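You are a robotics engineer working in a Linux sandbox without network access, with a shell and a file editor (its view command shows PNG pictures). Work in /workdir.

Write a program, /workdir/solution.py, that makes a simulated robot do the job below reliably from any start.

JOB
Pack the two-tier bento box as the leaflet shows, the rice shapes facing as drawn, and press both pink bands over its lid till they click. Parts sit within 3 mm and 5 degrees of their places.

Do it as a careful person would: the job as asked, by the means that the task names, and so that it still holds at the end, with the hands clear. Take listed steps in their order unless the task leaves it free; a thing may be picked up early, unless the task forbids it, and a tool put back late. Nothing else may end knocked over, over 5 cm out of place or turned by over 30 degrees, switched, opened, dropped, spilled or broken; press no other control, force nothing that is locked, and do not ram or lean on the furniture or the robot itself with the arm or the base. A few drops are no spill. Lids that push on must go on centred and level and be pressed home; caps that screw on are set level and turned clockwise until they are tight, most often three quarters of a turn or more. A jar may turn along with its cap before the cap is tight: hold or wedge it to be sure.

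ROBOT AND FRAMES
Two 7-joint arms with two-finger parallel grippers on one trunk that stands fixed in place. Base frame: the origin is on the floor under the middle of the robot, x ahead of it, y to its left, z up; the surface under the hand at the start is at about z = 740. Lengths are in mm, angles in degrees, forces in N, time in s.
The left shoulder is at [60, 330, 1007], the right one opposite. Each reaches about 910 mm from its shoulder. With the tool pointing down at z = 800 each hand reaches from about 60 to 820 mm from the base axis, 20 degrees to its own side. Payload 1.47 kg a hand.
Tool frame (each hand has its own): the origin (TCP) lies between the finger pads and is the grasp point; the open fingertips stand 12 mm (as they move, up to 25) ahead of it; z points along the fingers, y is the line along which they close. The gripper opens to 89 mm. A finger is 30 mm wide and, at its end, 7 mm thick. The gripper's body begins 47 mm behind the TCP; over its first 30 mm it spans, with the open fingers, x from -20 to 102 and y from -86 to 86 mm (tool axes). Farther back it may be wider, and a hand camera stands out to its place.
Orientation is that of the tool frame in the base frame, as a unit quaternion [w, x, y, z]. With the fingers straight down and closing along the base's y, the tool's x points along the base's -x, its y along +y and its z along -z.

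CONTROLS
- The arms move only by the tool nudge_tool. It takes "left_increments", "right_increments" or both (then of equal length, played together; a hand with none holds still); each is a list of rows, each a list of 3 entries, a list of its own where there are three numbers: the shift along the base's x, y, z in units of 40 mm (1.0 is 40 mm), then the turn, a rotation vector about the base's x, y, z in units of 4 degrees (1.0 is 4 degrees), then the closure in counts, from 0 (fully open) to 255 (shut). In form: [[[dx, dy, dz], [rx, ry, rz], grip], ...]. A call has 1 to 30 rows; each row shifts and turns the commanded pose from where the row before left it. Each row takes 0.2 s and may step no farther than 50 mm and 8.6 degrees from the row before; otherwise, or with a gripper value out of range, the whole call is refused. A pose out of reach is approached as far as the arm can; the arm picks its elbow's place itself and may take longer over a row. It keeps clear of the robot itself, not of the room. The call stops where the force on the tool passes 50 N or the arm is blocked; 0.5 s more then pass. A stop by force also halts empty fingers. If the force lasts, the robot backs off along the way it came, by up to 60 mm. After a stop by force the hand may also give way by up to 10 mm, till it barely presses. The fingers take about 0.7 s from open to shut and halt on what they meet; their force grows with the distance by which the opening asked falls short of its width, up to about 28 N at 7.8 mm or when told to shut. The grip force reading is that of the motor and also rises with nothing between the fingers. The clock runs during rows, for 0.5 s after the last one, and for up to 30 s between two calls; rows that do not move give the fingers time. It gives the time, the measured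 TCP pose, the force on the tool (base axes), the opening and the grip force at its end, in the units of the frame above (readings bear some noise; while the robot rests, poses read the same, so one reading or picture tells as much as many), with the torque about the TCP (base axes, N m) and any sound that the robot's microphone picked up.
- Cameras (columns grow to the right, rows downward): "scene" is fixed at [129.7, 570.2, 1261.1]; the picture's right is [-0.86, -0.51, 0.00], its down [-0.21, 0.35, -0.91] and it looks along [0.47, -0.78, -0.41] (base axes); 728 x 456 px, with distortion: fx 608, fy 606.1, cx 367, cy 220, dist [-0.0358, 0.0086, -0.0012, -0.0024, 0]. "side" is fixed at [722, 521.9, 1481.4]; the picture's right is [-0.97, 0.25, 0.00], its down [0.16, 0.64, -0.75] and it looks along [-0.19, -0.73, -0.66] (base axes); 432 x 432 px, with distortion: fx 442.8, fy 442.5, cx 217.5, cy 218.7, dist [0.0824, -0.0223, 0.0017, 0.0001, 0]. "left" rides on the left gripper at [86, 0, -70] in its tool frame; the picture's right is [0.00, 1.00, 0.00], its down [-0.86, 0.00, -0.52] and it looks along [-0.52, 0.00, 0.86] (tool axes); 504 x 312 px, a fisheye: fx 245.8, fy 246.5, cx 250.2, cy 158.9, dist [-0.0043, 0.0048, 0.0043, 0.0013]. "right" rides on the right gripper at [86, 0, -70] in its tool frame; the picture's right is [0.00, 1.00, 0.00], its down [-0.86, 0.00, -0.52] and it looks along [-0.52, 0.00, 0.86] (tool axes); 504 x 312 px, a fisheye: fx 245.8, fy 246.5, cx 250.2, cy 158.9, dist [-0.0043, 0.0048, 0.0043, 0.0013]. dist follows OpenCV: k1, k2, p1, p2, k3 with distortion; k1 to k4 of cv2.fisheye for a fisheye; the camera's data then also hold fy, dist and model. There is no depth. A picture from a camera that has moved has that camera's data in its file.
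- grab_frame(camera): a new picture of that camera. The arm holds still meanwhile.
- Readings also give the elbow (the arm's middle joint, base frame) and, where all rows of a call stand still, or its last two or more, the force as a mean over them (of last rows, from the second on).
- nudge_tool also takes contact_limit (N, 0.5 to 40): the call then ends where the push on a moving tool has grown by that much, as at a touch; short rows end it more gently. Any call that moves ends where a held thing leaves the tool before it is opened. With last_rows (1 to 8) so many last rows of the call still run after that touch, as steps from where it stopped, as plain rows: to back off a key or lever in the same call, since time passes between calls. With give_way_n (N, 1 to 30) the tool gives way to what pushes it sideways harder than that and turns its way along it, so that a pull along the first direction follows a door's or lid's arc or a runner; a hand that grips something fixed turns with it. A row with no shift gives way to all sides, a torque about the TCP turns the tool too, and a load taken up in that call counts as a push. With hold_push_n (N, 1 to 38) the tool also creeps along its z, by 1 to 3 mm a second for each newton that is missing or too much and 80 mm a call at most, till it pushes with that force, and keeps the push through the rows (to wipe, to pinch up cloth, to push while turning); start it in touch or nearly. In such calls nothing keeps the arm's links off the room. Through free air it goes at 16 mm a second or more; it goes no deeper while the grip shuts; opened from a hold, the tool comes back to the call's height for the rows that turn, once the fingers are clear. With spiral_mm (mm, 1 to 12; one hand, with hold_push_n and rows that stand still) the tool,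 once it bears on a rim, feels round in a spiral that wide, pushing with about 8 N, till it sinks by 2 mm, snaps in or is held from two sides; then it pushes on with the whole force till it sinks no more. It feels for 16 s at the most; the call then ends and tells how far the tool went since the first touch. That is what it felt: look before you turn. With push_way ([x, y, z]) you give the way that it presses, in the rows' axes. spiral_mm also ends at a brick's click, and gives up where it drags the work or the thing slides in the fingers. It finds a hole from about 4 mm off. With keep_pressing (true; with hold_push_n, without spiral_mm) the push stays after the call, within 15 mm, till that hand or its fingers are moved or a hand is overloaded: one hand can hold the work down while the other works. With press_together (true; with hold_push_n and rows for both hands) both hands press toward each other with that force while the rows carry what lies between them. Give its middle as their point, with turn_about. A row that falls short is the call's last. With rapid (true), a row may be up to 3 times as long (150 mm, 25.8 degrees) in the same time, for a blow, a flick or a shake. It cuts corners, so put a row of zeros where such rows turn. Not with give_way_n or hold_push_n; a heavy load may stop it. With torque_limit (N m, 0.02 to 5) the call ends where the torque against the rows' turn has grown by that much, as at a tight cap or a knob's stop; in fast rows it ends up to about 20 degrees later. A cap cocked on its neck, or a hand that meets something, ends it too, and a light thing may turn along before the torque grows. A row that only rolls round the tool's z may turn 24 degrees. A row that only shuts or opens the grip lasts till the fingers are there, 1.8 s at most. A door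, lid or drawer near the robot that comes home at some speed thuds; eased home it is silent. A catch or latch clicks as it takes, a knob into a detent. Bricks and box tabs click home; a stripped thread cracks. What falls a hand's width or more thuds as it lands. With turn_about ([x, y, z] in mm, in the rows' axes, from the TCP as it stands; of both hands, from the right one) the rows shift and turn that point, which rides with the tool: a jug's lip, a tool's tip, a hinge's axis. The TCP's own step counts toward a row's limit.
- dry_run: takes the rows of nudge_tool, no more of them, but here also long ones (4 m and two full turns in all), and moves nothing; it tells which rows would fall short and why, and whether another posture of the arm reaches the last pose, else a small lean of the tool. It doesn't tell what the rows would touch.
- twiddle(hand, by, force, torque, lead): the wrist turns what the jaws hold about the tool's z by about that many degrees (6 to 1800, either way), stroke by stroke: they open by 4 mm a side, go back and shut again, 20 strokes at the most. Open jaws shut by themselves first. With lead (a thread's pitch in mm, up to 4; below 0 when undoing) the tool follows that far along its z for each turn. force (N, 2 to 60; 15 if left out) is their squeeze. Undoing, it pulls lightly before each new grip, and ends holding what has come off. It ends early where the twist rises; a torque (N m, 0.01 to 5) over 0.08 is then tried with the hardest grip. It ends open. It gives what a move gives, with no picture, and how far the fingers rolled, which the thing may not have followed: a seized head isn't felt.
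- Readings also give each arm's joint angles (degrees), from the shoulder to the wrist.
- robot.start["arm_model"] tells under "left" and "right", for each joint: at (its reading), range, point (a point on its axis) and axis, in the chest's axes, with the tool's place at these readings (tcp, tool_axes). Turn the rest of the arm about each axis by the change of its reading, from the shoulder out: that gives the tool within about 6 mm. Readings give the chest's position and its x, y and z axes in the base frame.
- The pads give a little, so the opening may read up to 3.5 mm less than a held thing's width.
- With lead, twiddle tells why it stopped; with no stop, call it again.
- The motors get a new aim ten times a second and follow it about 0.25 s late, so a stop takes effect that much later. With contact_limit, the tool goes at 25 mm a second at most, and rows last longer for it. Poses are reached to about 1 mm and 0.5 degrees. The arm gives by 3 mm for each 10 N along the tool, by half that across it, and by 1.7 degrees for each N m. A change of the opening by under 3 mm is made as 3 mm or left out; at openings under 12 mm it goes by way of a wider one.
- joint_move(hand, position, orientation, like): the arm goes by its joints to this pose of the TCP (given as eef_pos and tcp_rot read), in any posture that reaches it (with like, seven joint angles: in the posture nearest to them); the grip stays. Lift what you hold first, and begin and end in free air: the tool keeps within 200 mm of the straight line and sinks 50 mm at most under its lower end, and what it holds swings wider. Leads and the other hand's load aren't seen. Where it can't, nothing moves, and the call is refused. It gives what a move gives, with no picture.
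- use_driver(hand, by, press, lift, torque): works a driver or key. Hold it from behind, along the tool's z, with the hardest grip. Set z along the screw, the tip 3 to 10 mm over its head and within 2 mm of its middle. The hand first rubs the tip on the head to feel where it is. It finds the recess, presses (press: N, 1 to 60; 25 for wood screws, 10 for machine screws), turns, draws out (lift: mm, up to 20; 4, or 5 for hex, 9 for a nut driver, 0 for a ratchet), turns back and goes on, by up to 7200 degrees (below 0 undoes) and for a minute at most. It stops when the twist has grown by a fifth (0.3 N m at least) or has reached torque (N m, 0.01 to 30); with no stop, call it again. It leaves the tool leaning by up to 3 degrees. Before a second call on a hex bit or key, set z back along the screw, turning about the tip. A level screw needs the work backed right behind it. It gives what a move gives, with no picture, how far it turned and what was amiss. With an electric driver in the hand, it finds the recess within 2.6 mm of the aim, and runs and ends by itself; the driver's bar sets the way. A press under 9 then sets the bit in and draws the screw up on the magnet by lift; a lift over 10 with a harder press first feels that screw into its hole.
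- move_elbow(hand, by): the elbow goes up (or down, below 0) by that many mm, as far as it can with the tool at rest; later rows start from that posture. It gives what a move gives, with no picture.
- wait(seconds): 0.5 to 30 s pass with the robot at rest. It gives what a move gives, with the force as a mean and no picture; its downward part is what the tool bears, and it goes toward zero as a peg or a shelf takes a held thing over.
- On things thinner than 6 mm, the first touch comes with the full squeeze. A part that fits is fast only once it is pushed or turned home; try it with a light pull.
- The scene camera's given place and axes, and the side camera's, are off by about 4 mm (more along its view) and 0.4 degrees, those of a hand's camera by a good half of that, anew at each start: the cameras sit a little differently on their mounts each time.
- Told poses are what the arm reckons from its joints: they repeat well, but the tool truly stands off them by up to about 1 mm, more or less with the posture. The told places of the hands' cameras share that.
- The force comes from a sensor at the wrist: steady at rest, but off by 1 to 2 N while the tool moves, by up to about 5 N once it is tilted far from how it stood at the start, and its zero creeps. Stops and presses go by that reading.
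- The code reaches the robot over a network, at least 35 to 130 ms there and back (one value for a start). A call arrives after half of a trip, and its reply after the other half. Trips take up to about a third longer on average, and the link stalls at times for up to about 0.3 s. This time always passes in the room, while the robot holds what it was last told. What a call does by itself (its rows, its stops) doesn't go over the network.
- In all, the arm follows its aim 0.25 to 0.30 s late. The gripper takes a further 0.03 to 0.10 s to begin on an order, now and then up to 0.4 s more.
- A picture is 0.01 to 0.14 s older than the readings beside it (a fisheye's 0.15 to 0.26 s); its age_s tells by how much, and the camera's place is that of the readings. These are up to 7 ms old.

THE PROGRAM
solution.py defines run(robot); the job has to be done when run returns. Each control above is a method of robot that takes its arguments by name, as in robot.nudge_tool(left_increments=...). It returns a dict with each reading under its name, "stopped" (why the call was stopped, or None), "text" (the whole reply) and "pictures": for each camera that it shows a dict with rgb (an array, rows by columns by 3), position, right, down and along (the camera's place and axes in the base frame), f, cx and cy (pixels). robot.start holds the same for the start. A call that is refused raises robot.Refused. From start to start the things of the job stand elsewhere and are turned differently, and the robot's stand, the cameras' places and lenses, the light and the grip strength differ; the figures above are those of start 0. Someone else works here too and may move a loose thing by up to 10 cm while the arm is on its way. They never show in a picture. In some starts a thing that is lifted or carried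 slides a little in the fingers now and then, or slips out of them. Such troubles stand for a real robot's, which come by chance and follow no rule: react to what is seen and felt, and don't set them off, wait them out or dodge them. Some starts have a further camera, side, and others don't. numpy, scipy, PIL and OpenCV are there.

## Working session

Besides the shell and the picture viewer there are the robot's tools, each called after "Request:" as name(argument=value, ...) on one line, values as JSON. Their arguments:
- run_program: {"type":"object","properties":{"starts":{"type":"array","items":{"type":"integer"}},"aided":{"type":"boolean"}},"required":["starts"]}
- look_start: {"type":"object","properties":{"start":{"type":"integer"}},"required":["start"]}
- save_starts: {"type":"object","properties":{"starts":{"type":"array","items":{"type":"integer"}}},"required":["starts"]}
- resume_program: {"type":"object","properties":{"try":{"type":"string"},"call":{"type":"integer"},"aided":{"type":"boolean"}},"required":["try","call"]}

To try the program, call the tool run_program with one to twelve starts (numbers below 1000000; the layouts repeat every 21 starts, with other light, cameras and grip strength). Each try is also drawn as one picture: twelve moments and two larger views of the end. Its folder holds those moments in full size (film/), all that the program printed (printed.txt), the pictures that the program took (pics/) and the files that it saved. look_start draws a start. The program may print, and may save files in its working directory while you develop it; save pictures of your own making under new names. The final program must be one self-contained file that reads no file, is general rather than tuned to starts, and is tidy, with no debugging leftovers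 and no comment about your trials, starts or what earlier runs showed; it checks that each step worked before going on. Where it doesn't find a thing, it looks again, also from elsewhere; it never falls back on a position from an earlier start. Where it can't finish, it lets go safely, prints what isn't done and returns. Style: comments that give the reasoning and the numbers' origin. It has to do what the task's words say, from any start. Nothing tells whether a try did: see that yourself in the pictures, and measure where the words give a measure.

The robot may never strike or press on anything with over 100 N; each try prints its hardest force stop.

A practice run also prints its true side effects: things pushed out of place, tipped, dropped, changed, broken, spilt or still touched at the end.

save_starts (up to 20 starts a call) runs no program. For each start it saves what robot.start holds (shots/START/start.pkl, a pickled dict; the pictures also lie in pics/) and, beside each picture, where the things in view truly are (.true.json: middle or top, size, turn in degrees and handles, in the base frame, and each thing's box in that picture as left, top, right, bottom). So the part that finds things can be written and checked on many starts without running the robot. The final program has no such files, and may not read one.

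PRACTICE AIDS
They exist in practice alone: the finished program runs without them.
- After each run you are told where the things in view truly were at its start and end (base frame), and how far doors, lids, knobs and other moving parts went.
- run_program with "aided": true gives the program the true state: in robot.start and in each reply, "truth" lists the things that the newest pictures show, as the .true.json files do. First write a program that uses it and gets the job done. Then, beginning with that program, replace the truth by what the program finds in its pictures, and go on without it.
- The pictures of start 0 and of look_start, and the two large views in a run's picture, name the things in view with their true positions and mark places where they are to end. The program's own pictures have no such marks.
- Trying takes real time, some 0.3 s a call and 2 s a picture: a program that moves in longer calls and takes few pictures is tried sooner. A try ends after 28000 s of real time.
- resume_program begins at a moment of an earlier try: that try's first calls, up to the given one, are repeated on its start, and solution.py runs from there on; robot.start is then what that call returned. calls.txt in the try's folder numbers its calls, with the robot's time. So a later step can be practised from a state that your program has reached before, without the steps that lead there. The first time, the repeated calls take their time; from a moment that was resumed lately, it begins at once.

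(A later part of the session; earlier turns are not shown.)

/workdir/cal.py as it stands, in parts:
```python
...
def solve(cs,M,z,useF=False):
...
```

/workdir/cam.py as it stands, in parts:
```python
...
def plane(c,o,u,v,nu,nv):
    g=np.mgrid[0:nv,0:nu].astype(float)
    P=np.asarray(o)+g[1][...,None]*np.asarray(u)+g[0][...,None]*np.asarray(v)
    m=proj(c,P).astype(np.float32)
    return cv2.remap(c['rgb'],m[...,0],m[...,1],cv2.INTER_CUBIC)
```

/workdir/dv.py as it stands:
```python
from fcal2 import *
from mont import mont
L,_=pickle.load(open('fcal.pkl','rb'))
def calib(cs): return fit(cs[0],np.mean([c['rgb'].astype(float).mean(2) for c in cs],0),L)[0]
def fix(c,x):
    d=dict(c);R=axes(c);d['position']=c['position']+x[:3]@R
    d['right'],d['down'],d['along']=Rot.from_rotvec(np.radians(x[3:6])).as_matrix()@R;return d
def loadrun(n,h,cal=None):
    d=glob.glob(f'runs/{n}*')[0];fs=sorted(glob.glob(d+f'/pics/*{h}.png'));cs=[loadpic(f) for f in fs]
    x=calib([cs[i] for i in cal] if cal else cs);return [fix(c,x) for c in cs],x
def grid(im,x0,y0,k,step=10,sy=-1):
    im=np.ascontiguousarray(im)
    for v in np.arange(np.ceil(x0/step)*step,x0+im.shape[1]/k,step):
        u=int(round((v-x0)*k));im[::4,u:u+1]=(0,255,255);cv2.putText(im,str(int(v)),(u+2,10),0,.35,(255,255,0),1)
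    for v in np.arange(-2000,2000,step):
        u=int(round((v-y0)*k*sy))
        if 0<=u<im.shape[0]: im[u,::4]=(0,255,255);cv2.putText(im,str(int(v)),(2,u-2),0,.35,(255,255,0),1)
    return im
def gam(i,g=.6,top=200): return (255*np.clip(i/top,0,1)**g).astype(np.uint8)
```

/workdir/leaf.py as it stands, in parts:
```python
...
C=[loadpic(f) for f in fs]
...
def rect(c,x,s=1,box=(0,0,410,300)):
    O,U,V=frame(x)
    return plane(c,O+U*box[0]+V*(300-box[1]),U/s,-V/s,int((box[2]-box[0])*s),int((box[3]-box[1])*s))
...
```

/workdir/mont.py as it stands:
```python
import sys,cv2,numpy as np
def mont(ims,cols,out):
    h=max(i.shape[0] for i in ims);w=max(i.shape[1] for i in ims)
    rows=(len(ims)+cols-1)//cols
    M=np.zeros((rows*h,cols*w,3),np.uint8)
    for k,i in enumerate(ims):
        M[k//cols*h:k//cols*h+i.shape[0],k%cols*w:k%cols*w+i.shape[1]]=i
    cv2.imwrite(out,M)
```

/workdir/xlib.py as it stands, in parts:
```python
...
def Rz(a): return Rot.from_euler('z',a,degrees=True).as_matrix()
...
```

View /workdir/v/b.png

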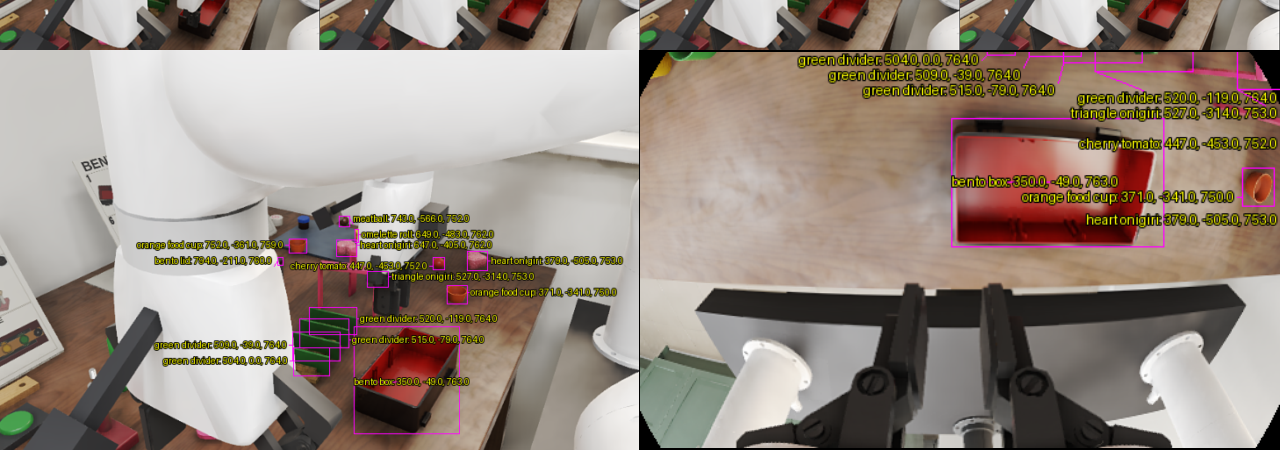

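View /workdir/v/a.png

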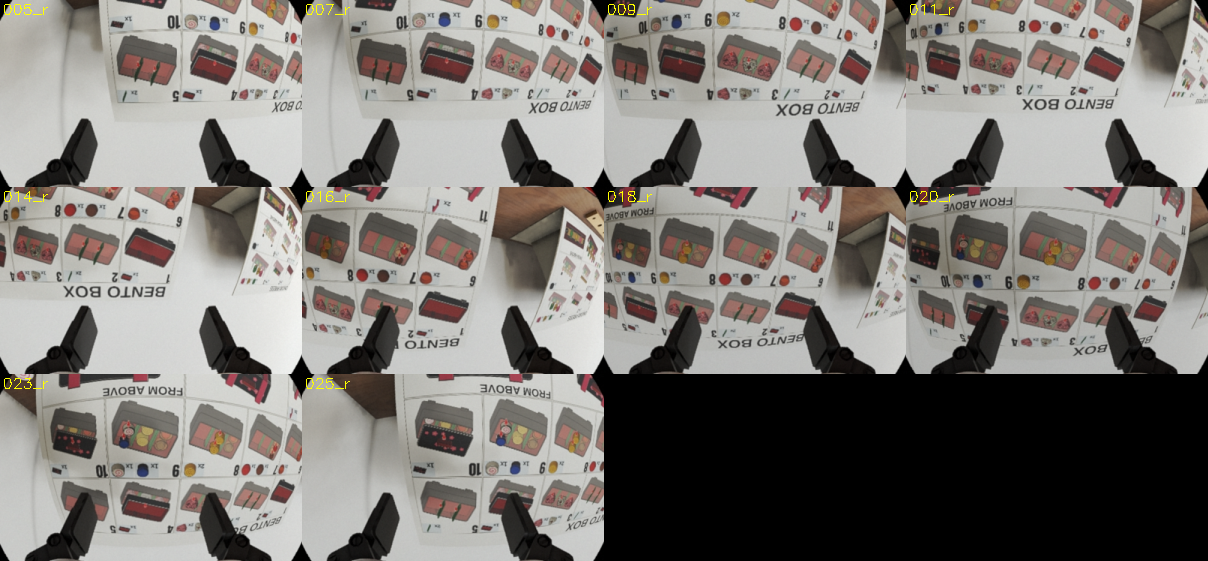

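```bash
cd /workdir; cat > t.py <<'E'
from leaf import *
from dv import grid
r=minimize(cost,[28,0,0],method='Nelder-Mead',options=dict(initial_simplex=[[28,0,0],[30,0,0],[28,6,0],[28,0,1]]));x=r.x;print(x)
def st(i): i=i.astype(float);return (255*np.clip((i-30)/170,0,1)).astype(np.uint8)[:,:,::-1]
ims=[]
for i,b in((2,(160,45,250,112)),(1,(238,45,328,112)),(6,(10,128,100,195)),(6,(85,128,175,195))):
    ims.append(st(rect(C[i],x,11,b)))
mont(ims,2,'v/a.png')
E
python t.py
```

```text
[30.15463212 -6.54371531  1.50143812]
```

View /workdir/v/a.png

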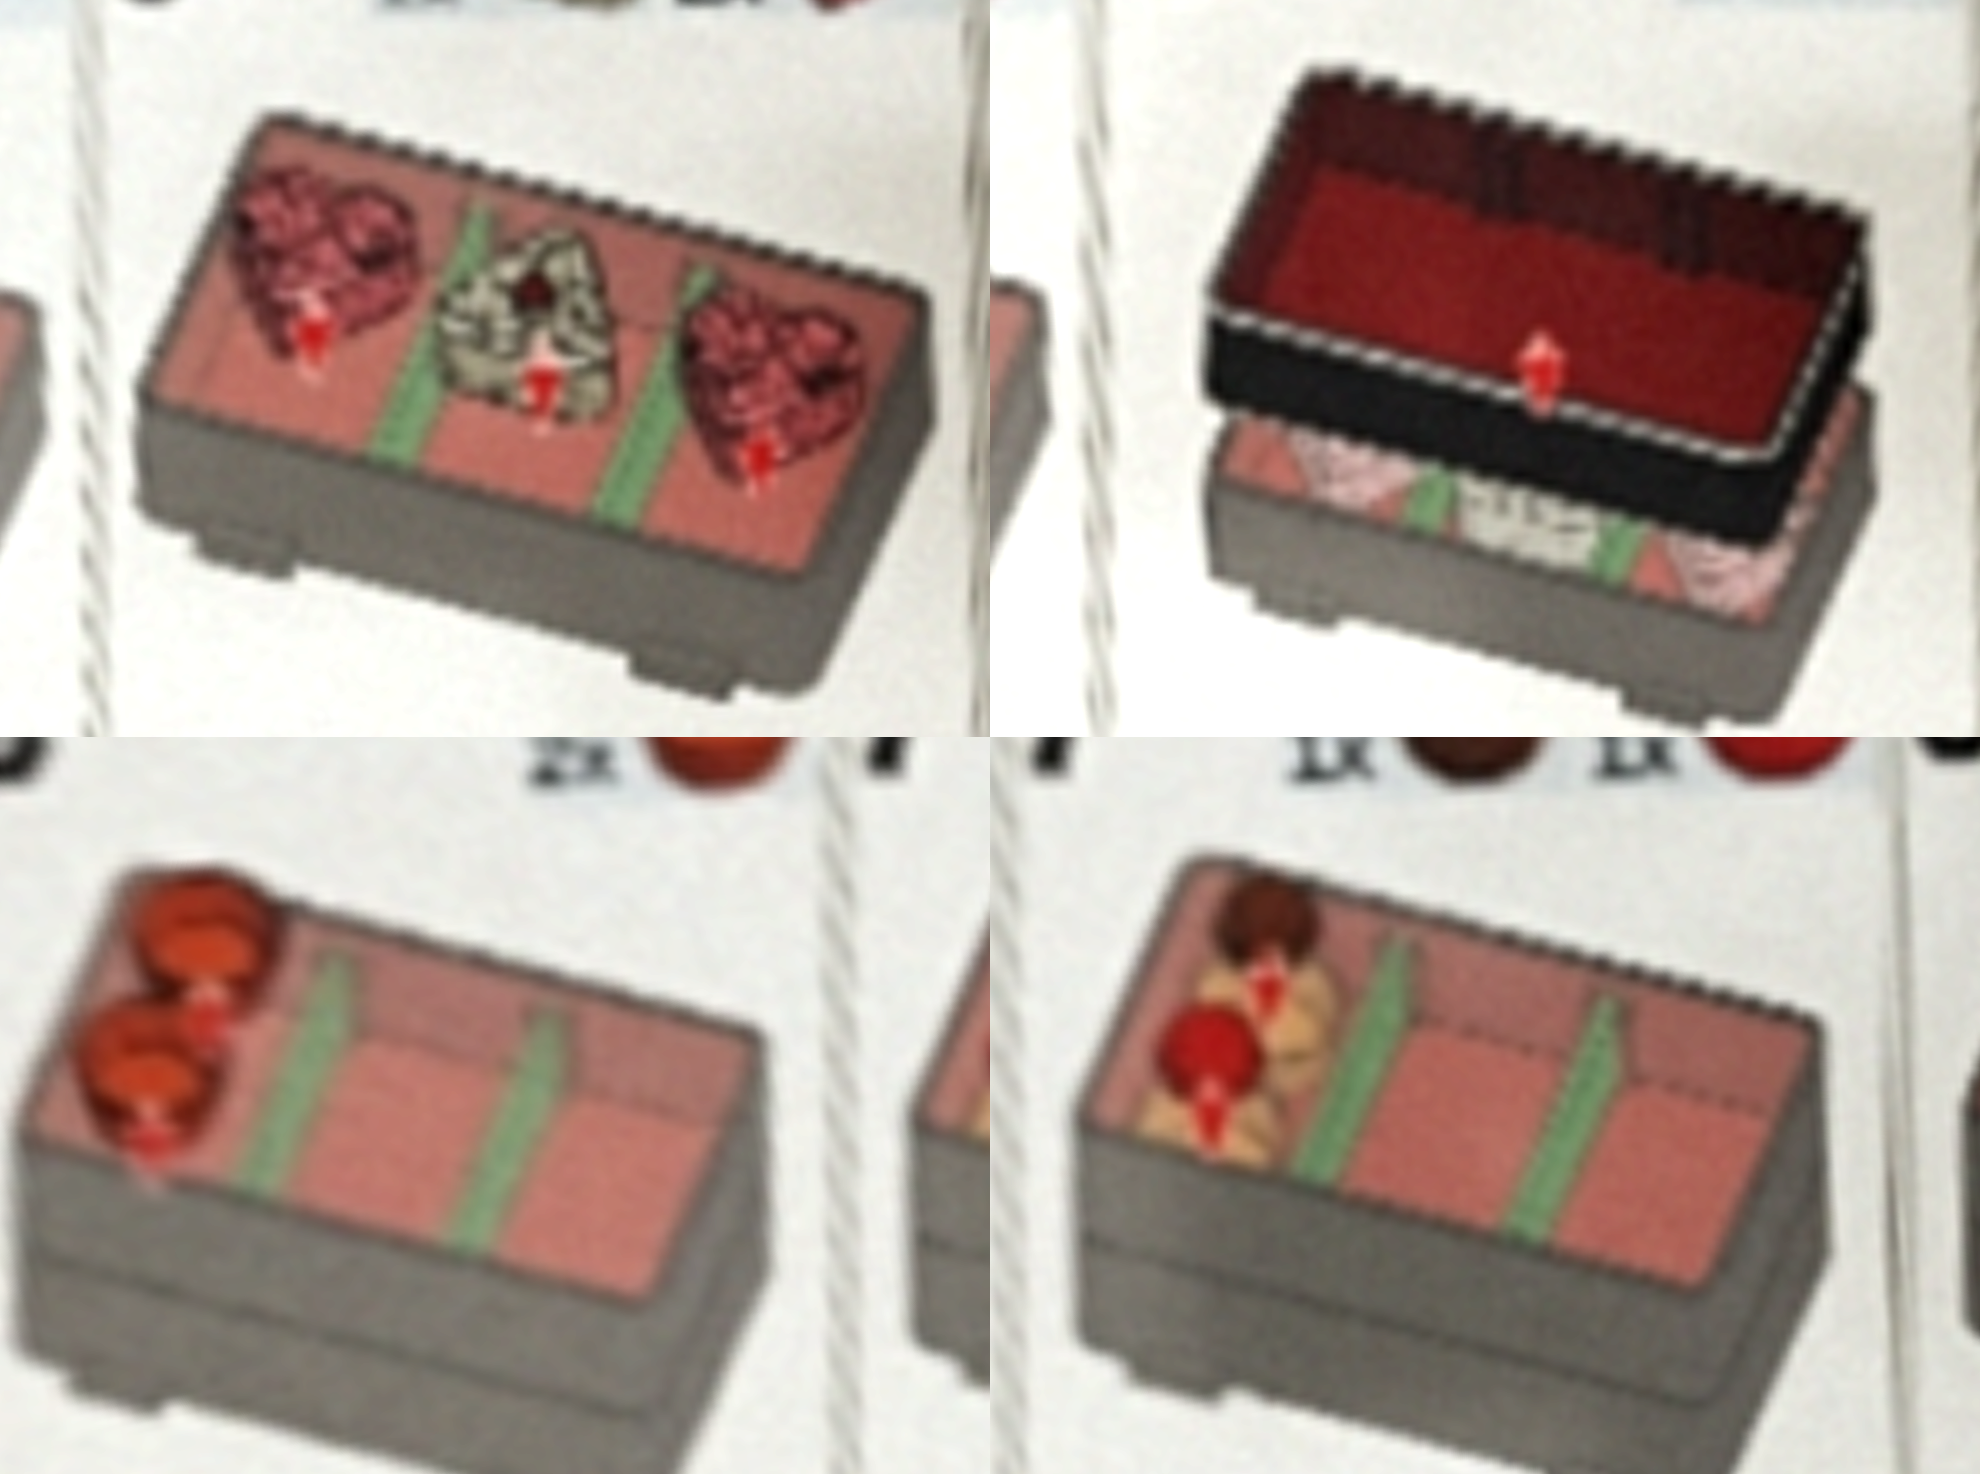

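```bash
cd /workdir; cat > t.py <<'E'
from dv import *
from xlib import Rz
cs,x=loadrun('006','right');print(x,len(cs))
ims=[];k=12
for i,C,yaw,z in((6,(379,-505),-75,766.3),(5,(647,-405),13,775.3),(11,(527,-314),-70,766)):
    R=Rz(yaw);im=plane(cs[i],np.r_[C,z]+R@[-28,28,0],R@[1/k,0,0],R@[0,-1/k,0],56*k,56*k);print(R.T@(cs[i]['position']-np.r_[C,z]))
    ims.append(grid(gam(im[:,:,::-1],.8,230),-28,28,k,5))
mont(ims,3,'v/a.png')
E
python t.py
```

```text
[ 1.57745708  0.82663946  0.77749295  0.02876    -0.11750192 -0.00415943] 14
[ -1.42067372   1.65391807 129.44716259]
[-27.67755875   6.57266074 125.38004972]
[ -1.29619244   3.56826372 176.4705238 ]
```

View /workdir/v/a.png

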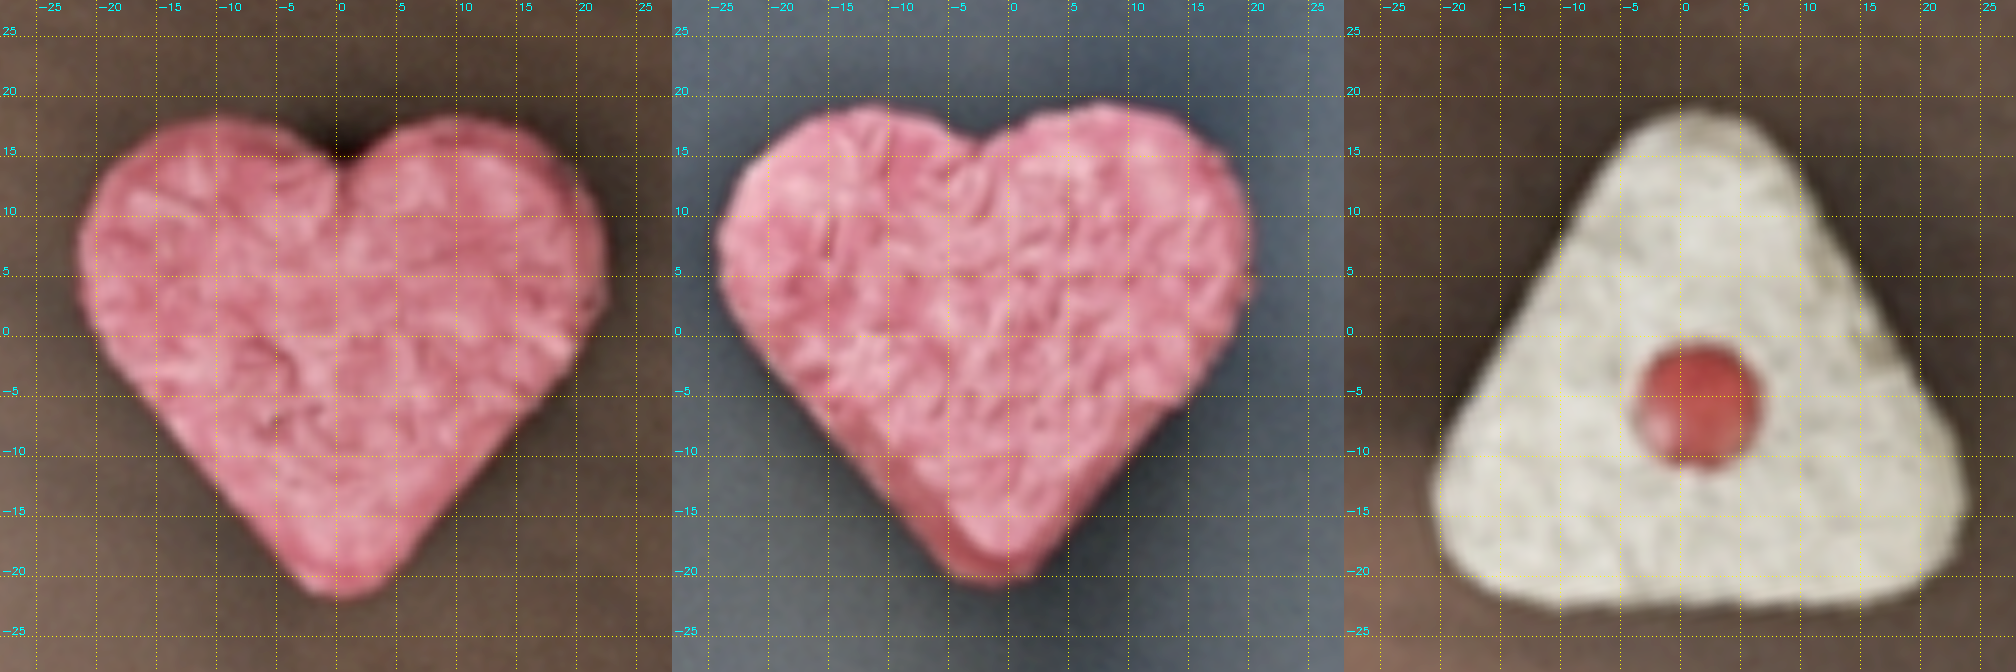

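```bash
cd /workdir; cat > t.py <<'E'
from leaf import *
from scipy.optimize import least_squares
from scipy.ndimage import map_coordinates,gaussian_filter
x=[30.15463212,-6.54371531,1.50143812]
def circ(cs,z):
    a=np.linspace(0,2*np.pi,48,endpoint=False);return np.vstack([np.c_[cx+r*np.cos(a),cy+r*np.sin(a),0*a+z] for cx,cy,r in cs])
def rr(hx,hy,r,z): return circ([(i*(hx-r),j*(hy-r),r) for i in(-1,1) for j in(-1,1)],z)
def A(p):
    az,el=np.radians(p[:2]);M=np.array([[np.cos(az),np.sin(az),0],[np.sin(az)*np.sin(el),-np.cos(az)*np.sin(el),-np.cos(el)]])*p[2]
    return np.array([[1,p[5]],[p[6],1+p[7]]])@M
def pj(p,P): return P@A(p).T+p[3:5]
def hull(p,P,step=6):
    u=pj(p,P);h=cv2.convexHull(u.astype(np.float32),returnPoints=False)[:,0];L=P[np.r_[h,h[0]]];s=np.r_[0,np.cumsum(np.linalg.norm(np.diff(pj(p,L),axis=0),axis=1))]
    t=np.arange(0,s[-1],step);Q=np.stack([np.interp(t,s,L[:,k]) for k in range(3)],1);u=pj(p,Q);d=np.roll(u,-1,0)-np.roll(u,1,0);n=np.c_[d[:,1],-d[:,0]];return Q,n/np.linalg.norm(n,axis=1)[:,None]
def edges(f,u,n,r):
    s=np.arange(-r,r+.1,.5);q=u[:,None]+n[:,None]*s[:,None];v=map_coordinates(f,[q[...,1],q[...,0]],order=1);g=np.gradient(v,axis=1);return u+n*s[g.argmax(1)][:,None],g.max(1)
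BOX=np.vstack([rr(87,48,5,2),rr(85,46,4,0),rr(87,48,5,45)])
HEART=[circ([(s*10.3,8.3,12),(0,-15.7,4.7)],z) for s in(-1,1) for z in(0,)]
TRI=[circ([(-14.2,-12.3,8.5),(14.2,-12.3,8.5),(0,12.3,8.5)],0)]
def ext(P,z): return np.vstack([P+[0,0,z+2],P+[0,0,z+24],P*.9+[0,0,z+26],P*.9+[0,0,z]])
out=[]
def go(i,b,p0,items,lift=None):
    im=rect(C[i],x,11,b);g=gaussian_filter(im.astype(float).mean(2),2);p=np.array(p0+[0,0,0.])
    B=[BOX] if lift is None else [BOX,BOX+[0,0,lift]]
    for r in(25,15,8,6):
        Q,n=hull(p,np.vstack(B));m,w=edges(g,pj(p,Q),n,r);k=np.ones(len(Q),bool)
        if lift: k=(Q[:,2]<45)|(abs(n[:,0])>.98)
        p=least_squares(lambda p:np.r_[((pj(p,Q)-m)*n).sum(1)[k],p[5:]*300,(p[:2]-[20,51])*(30 if lift else .1)],p,loss='cauchy',f_scale=2).x
    print(p.round(3));o=(255*np.clip((im.astype(float)-30)/170,0,1)).astype(np.uint8)[:,:,::-1].copy()
    for P in[BOX,rr(83,44,2,45)]+items:
        for u in pj(p,hull(p,P)[0]):cv2.circle(o,(int(u[0]),int(u[1])),1,(255,255,0),-1)
    out.append(o)
def rice(z): return [ext(h,z)+[s*57,0,0] for s in(-1,1) for h in HEART]+[ext(TRI[0],z)]+[circ([(0,-4.1,5)],z+26)]
import sys
L=float(sys.argv[1])
go(2,(160,45,250,112),[20,51,4.1,535,462],rice(4+L))
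go(1,(238,45,328,112),[20,51,3.4,548,545],rice(4),lift=45+L)
mont(out,2,'v/a.png')
E
python t.py 35
```

```text
[ 2.09130e+01  4.88380e+01  4.13000e+00  5.36446e+02  4.70942e+02
  3.00000e-02 -2.20000e-02  3.90000e-02]
[ 1.99980e+01  5.09970e+01  3.45100e+00  5.51492e+02  5.39615e+02
  1.90000e-02 -8.00000e-03 -7.00000e-03]
```

View /workdir/v/a.png

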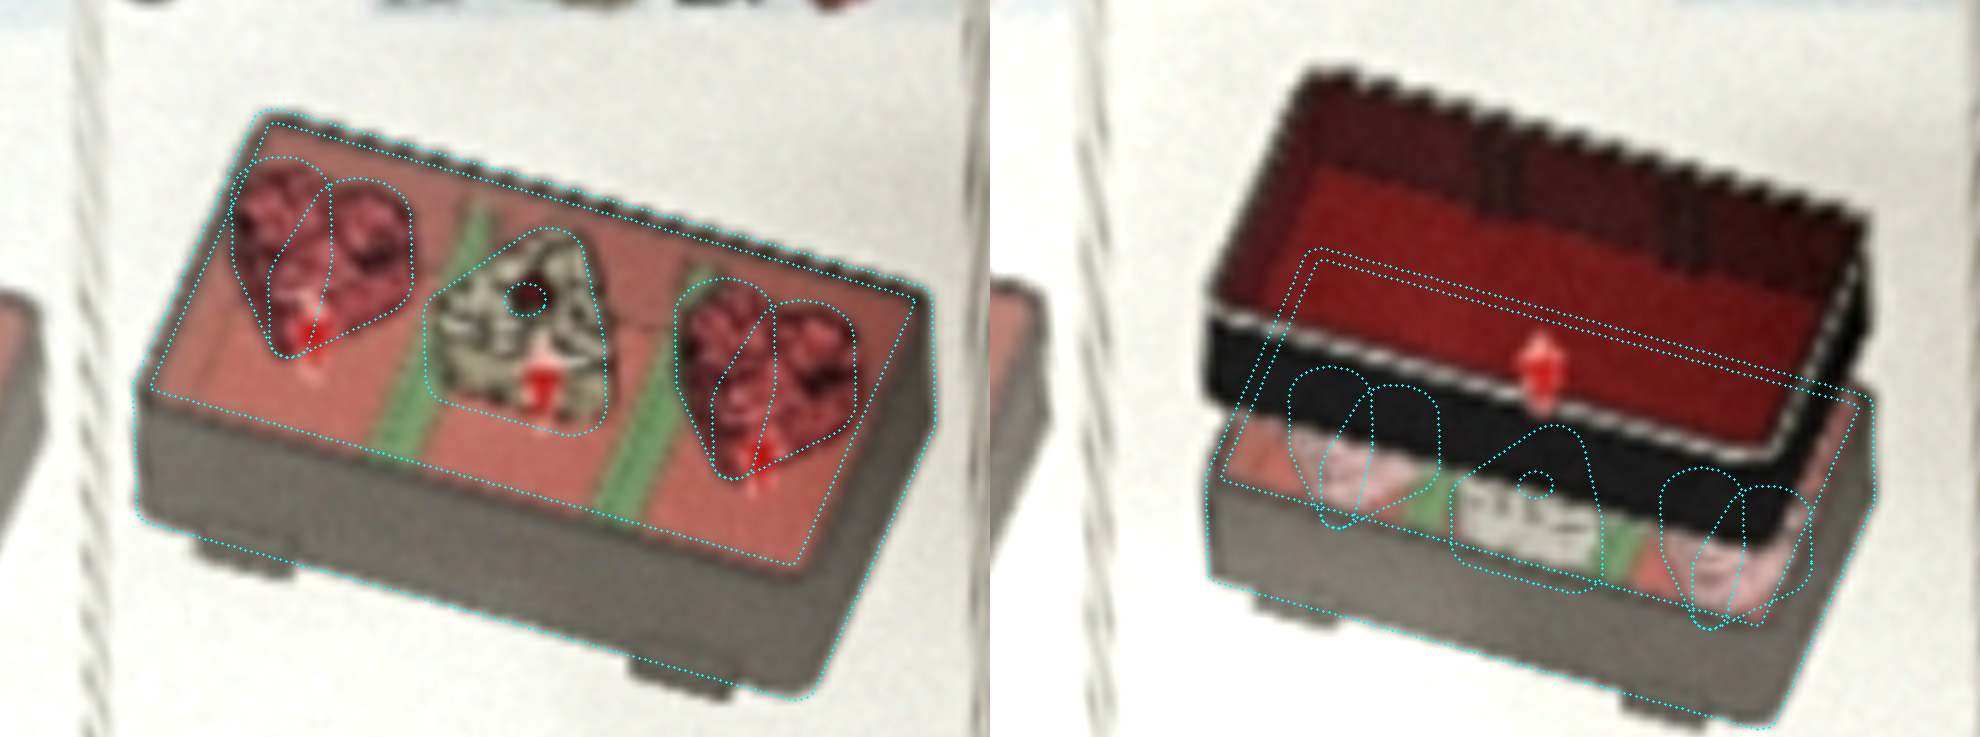

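```bash
cd /workdir; cat > lf2.py <<'E'
exec(open('t.py').read().split('out=[]')[0])
np.set_printoptions(precision=2,suppress=True,linewidth=200)
def lathe(pr): return np.vstack([circ([(0,0,r)],z) for r,z in pr])
def inside(p,P,u):
    h=cv2.convexHull(pj(p,P).astype(np.float32));return np.array([cv2.pointPolygonTest(h,tuple(map(float,q)),True)>3 for q in u])
out=[]
def go(i,b,p0,H,parts):
    im=rect(C[i],x,11,b);f=gaussian_filter(im.astype(float),(2,2,0));g=f.mean(2);p=np.array([20,51]+p0+[0,0,0.]);B=np.vstack([rr(87,48,5,2),rr(85,46,4,0),rr(87,48,5,H)]);O=rr(83,44,2,H)
    for r in(40,25,15,8,6):
        Q,n=hull(p,B);m,w=edges(g,pj(p,Q),n,r)
        if r<10:
            Q2,n2=hull(p,O);m2,w=edges(f[...,1]-f[...,0],pj(p,Q2),n2,r);k=Q2[:,1]<-43.9;k|=Q2[:,0]>82.9;Q=np.r_[Q,Q2[k]];n=np.r_[n,n2[k]];m=np.r_[m,m2[k]]
        p=least_squares(lambda p:np.r_[((pj(p,Q)-m)*n).sum(1),p[5:]*30,(p[:2]-[20,50])*20],p,loss='cauchy',f_scale=2).x
    print(i,p);o=(255*np.clip((im.astype(float)-30)/170,0,1)).astype(np.uint8)[:,:,::-1].copy()
    draw=[pj(p,hull(p,P)[0]) for P in(B,O)]
    for nm,Ps,ff in parts:
        d=np.zeros(2);U=[];N=[]
        for j,P in enumerate(Ps):
            Q,n=hull(p,P,4);u=pj(p,Q);k=np.ones(len(u),bool)
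            for jj,P2 in enumerate(Ps):
                if jj!=j:k&=~inside(p,P2,u+n*5)
            U.append(u[k]);N.append(n[k])
        u=np.vstack(U);n=np.vstack(N)
        for r in(16,10,7,5):
            m,w=edges(ff(f),u+d[:2],n,r);z=least_squares(lambda d:((u+d[:2]-m)*n).sum(1)+d[2],np.r_[d,0],loss='cauchy',f_scale=2).x;d=z[:2]
        M=A(p);print('  ',nm,'px',z,'as dx,dz',np.linalg.solve(M[:,[0,2]],d),'as dx,dy',np.linalg.solve(M[:,:2],d));draw.append(u+d)
    for u in np.vstack(draw):cv2.circle(o,(int(u[0]),int(u[1])),1,(255,255,0),-1)
    out.append(o)
L=35
dark=lambda f:f[...,1]+f[...,0]*.5
rice=[('hl',[ext(h,4+L)+[-57,0,0] for h in HEART],dark),('t',[ext(TRI[0],4+L)],lambda f:f[...,0]-f[...,1]*.6),('dot',[circ([(0,-4.1,5)],30+L)],dark),('hr',[ext(h,4+L)+[57,0,0] for h in HEART],dark)]
for i in(1,2,3): go(i,(160,45,250,112),[4.1,535,468],45,rice)
cup=lathe([(15.5,49+L),(19.5,69+L)]);roll=lathe([(17.5,49+L),(17.5,75+L)])
go(6,(10,128,100,203),[4,400,640],90,[('cb',[cup+[-57,21.5,0]],lambda f:f[...,2]),('cf',[cup+[-57,-21.5,0]],lambda f:f[...,2])])
go(7,(160,128,250,203),[4.1,520,610],90,[('rolls',[roll+[0,21.5,0],roll+[0,-21.5,0]],lambda f:f[...,2])])
go(8,(238,128,328,203),[4.1,520,610],90,[('pot',[lathe([(13,49+L),(13,79+L)])+[57,21.5,0]],dark),('nar',[lathe([(15.5,49+L),(15.5,69+L)])+[57,-21.5,0]],lambda f:f[...,0]-f[...,2])])
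mont([cv2.resize(o,None,fx=.7,fy=.7,interpolation=cv2.INTER_AREA) for o in out],3,'v/a.png')
E
cp t.py lf1.py; sed -i "s/open('t.py')/open('lf1.py')/" lf2.py; python lf2.py
```

```text
1 [ 19.97  50.87   4.17 516.63 468.53   0.01  -0.01   0.02]
   hl px [0.93 1.02 2.42] as dx,dz [ 0.23 -0.29] as dx,dy [ 0.31 -0.22]
   t px [  4.76 -14.85   3.31] as dx,dz [1.27 6.05] as dx,dy [-0.41  4.62]
   dot px [  5.19 -13.65   4.26] as dx,dz [1.37 5.64] as dx,dy [-0.2   4.31]
   hr px [0.69 1.75 1.27] as dx,dz [ 0.17 -0.58] as dx,dy [ 0.33 -0.45]
2 [ 19.99  50.5    4.15 535.6  468.32   0.01  -0.01   0.02]
   hl px [1.28 2.33 1.52] as dx,dz [ 0.32 -0.73] as dx,dy [ 0.53 -0.57]
   t px [  7.47 -13.57   2.33] as dx,dz [1.96 5.8 ] as dx,dy [0.33 4.5 ]
   dot px [  4.71 -11.85   3.75] as dx,dz [1.25 4.88] as dx,dy [-0.13  3.78]
   hr px [1.54 1.64 1.72] as dx,dz [ 0.39 -0.45] as dx,dy [ 0.52 -0.35]
3 [ 20.    51.     4.13 521.39 454.1    0.02  -0.01   0.03]
   hl px [1.16 1.48 2.15] as dx,dz [ 0.29 -0.44] as dx,dy [ 0.41 -0.33]
   t px [  6.19 -14.89   2.94] as dx,dz [1.65 6.24] as dx,dy [-0.07  4.75]
   dot px [  4.09 -12.28   4.34] as dx,dz [1.1  5.05] as dx,dy [-0.3   3.84]
   hr px [3.19 1.92 2.16] as dx,dz [ 0.81 -0.39] as dx,dy [ 0.92 -0.3 ]
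6 [ 20.    50.01   3.92 393.34 619.02   0.03   0.12  -0.  ]
   cb px [ 0.68  1.26 -4.11] as dx,dz [ 0.17 -0.4 ] as dx,dy [ 0.29 -0.32]
   cf px [  0.19 -13.87   3.7 ] as dx,dz [0.16 5.61] as dx,dy [-1.45  4.42]
7 [ 19.94  51.32   3.91 538.67 572.11   0.02  -0.01   0.02]
   rolls px [2.04 0.2  2.91] as dx,dz [0.55 0.15] as dx,dy [0.51 0.11]
8 [ 19.51  53.33   4.3  531.94 590.12  -0.02  -0.02   0.01]
   pot px [ 6.49 -2.97 -2.35] as dx,dz [1.59 1.81] as dx,dy [1.14 1.27]
   nar px [-0.05 -2.41  4.14] as dx,dz [-0.02  0.91] as dx,dy [-0.25  0.64]
```

View /workdir/v/a.png

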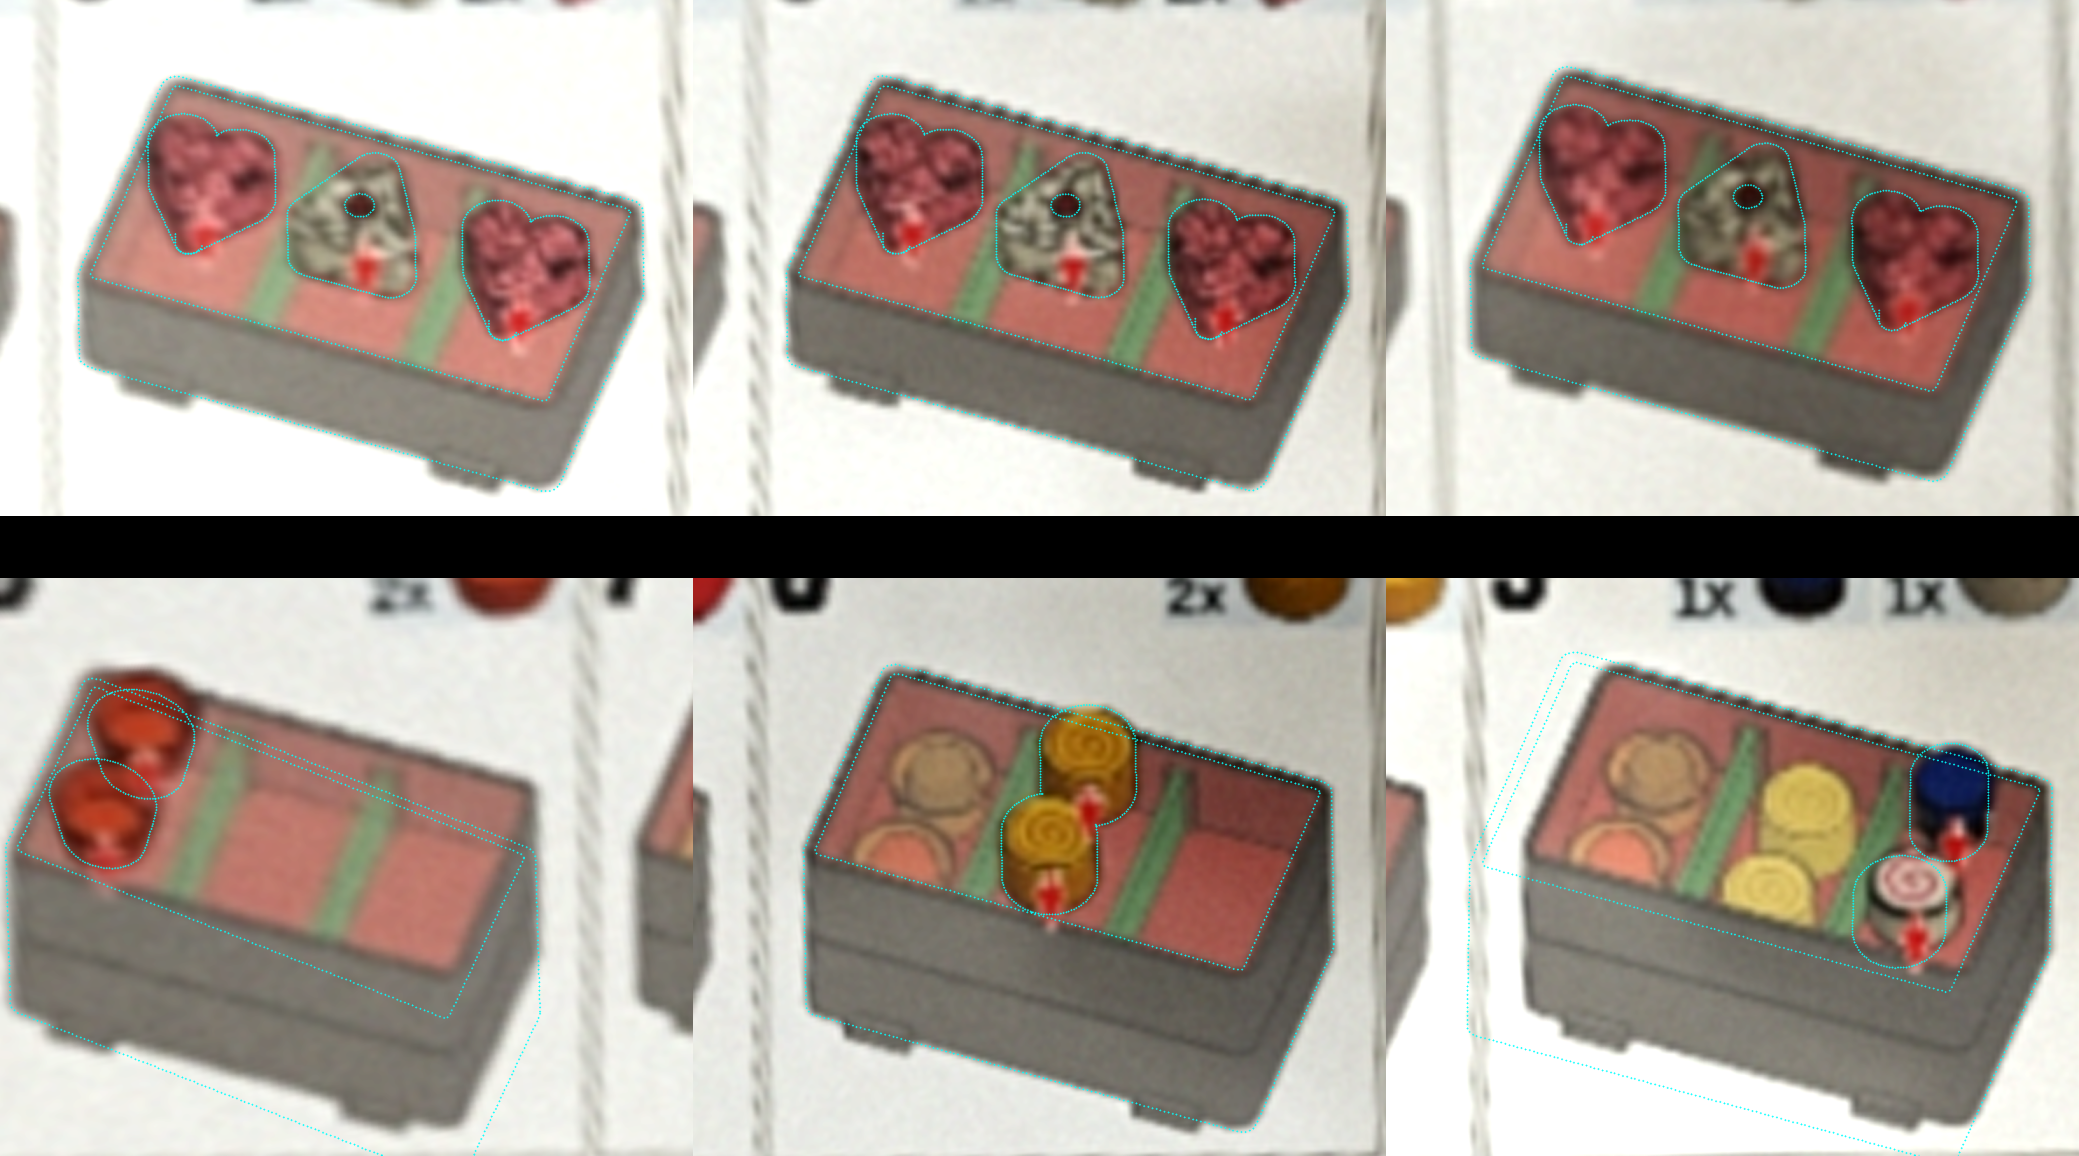

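```bash
cd /workdir
python - <<'E'
s=open('/workdir/lf2.py').read()
s=s.replace("for i in(1,2,3): go(i,(160,45,250,112),[4.1,535,468],45,rice)","").replace("[4,400,640]","[3.85,395,570]").replace("go(8,(238,128,328,203),[4.1,520,610]","go(8,(238,128,328,203),[3.9,575,568]").replace("fx=.7,fy=.7","fx=.8,fy=.8").replace(",3,'v/a",",2,'v/a")
s=s.replace("mont([cv2","ball=lathe([(np.sqrt(13.5**2-h*h),51+11+L+h) for h in np.linspace(-11,13.4,14)]);go(6,(85,128,175,203),[3.9,465,570],90,[('mb',[ball+[-57,21.5,0]],dark),('to',[ball+[-57,-21.5,0]],lambda f:f[...,1])])\nmont([cv2")
open('/workdir/lf2.py','w').write(s)
E
python lf2.py
```

```text
6 [ 19.71  51.47   3.93 392.94 571.1    0.01  -0.01   0.02]
   cb px [ 3.32 -0.08  0.59] as dx,dz [0.9 0.4] as dx,dy [0.79 0.3 ]
   cf px [0.83 0.58 2.72] as dx,dz [ 0.22 -0.14] as dx,dy [ 0.26 -0.1 ]
7 [ 19.94  51.32   3.91 538.67 572.11   0.02  -0.01   0.02]
   rolls px [2.04 0.2  2.91] as dx,dz [0.55 0.15] as dx,dy [0.51 0.11]
8 [ 19.89  51.56   3.91 574.14 568.09   0.02  -0.01   0.02]
   pot px [0.46 5.37 4.32] as dx,dz [ 0.1  -2.13] as dx,dy [ 0.67 -1.59]
   nar px [ 1.6  -4.14  4.61] as dx,dz [0.45 1.86] as dx,dy [-0.05  1.39]
6 [ 19.64  51.16   3.91 462.82 560.46   0.02  -0.01   0.02]
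   mb px [  1.54 -12.97   0.95] as dx,dz [0.48 5.38] as dx,dy [-0.97  4.08]
   to px [-0.   -3.28  1.18] as dx,dz [0.02 1.32] as dx,dy [-0.34  1.  ]
```

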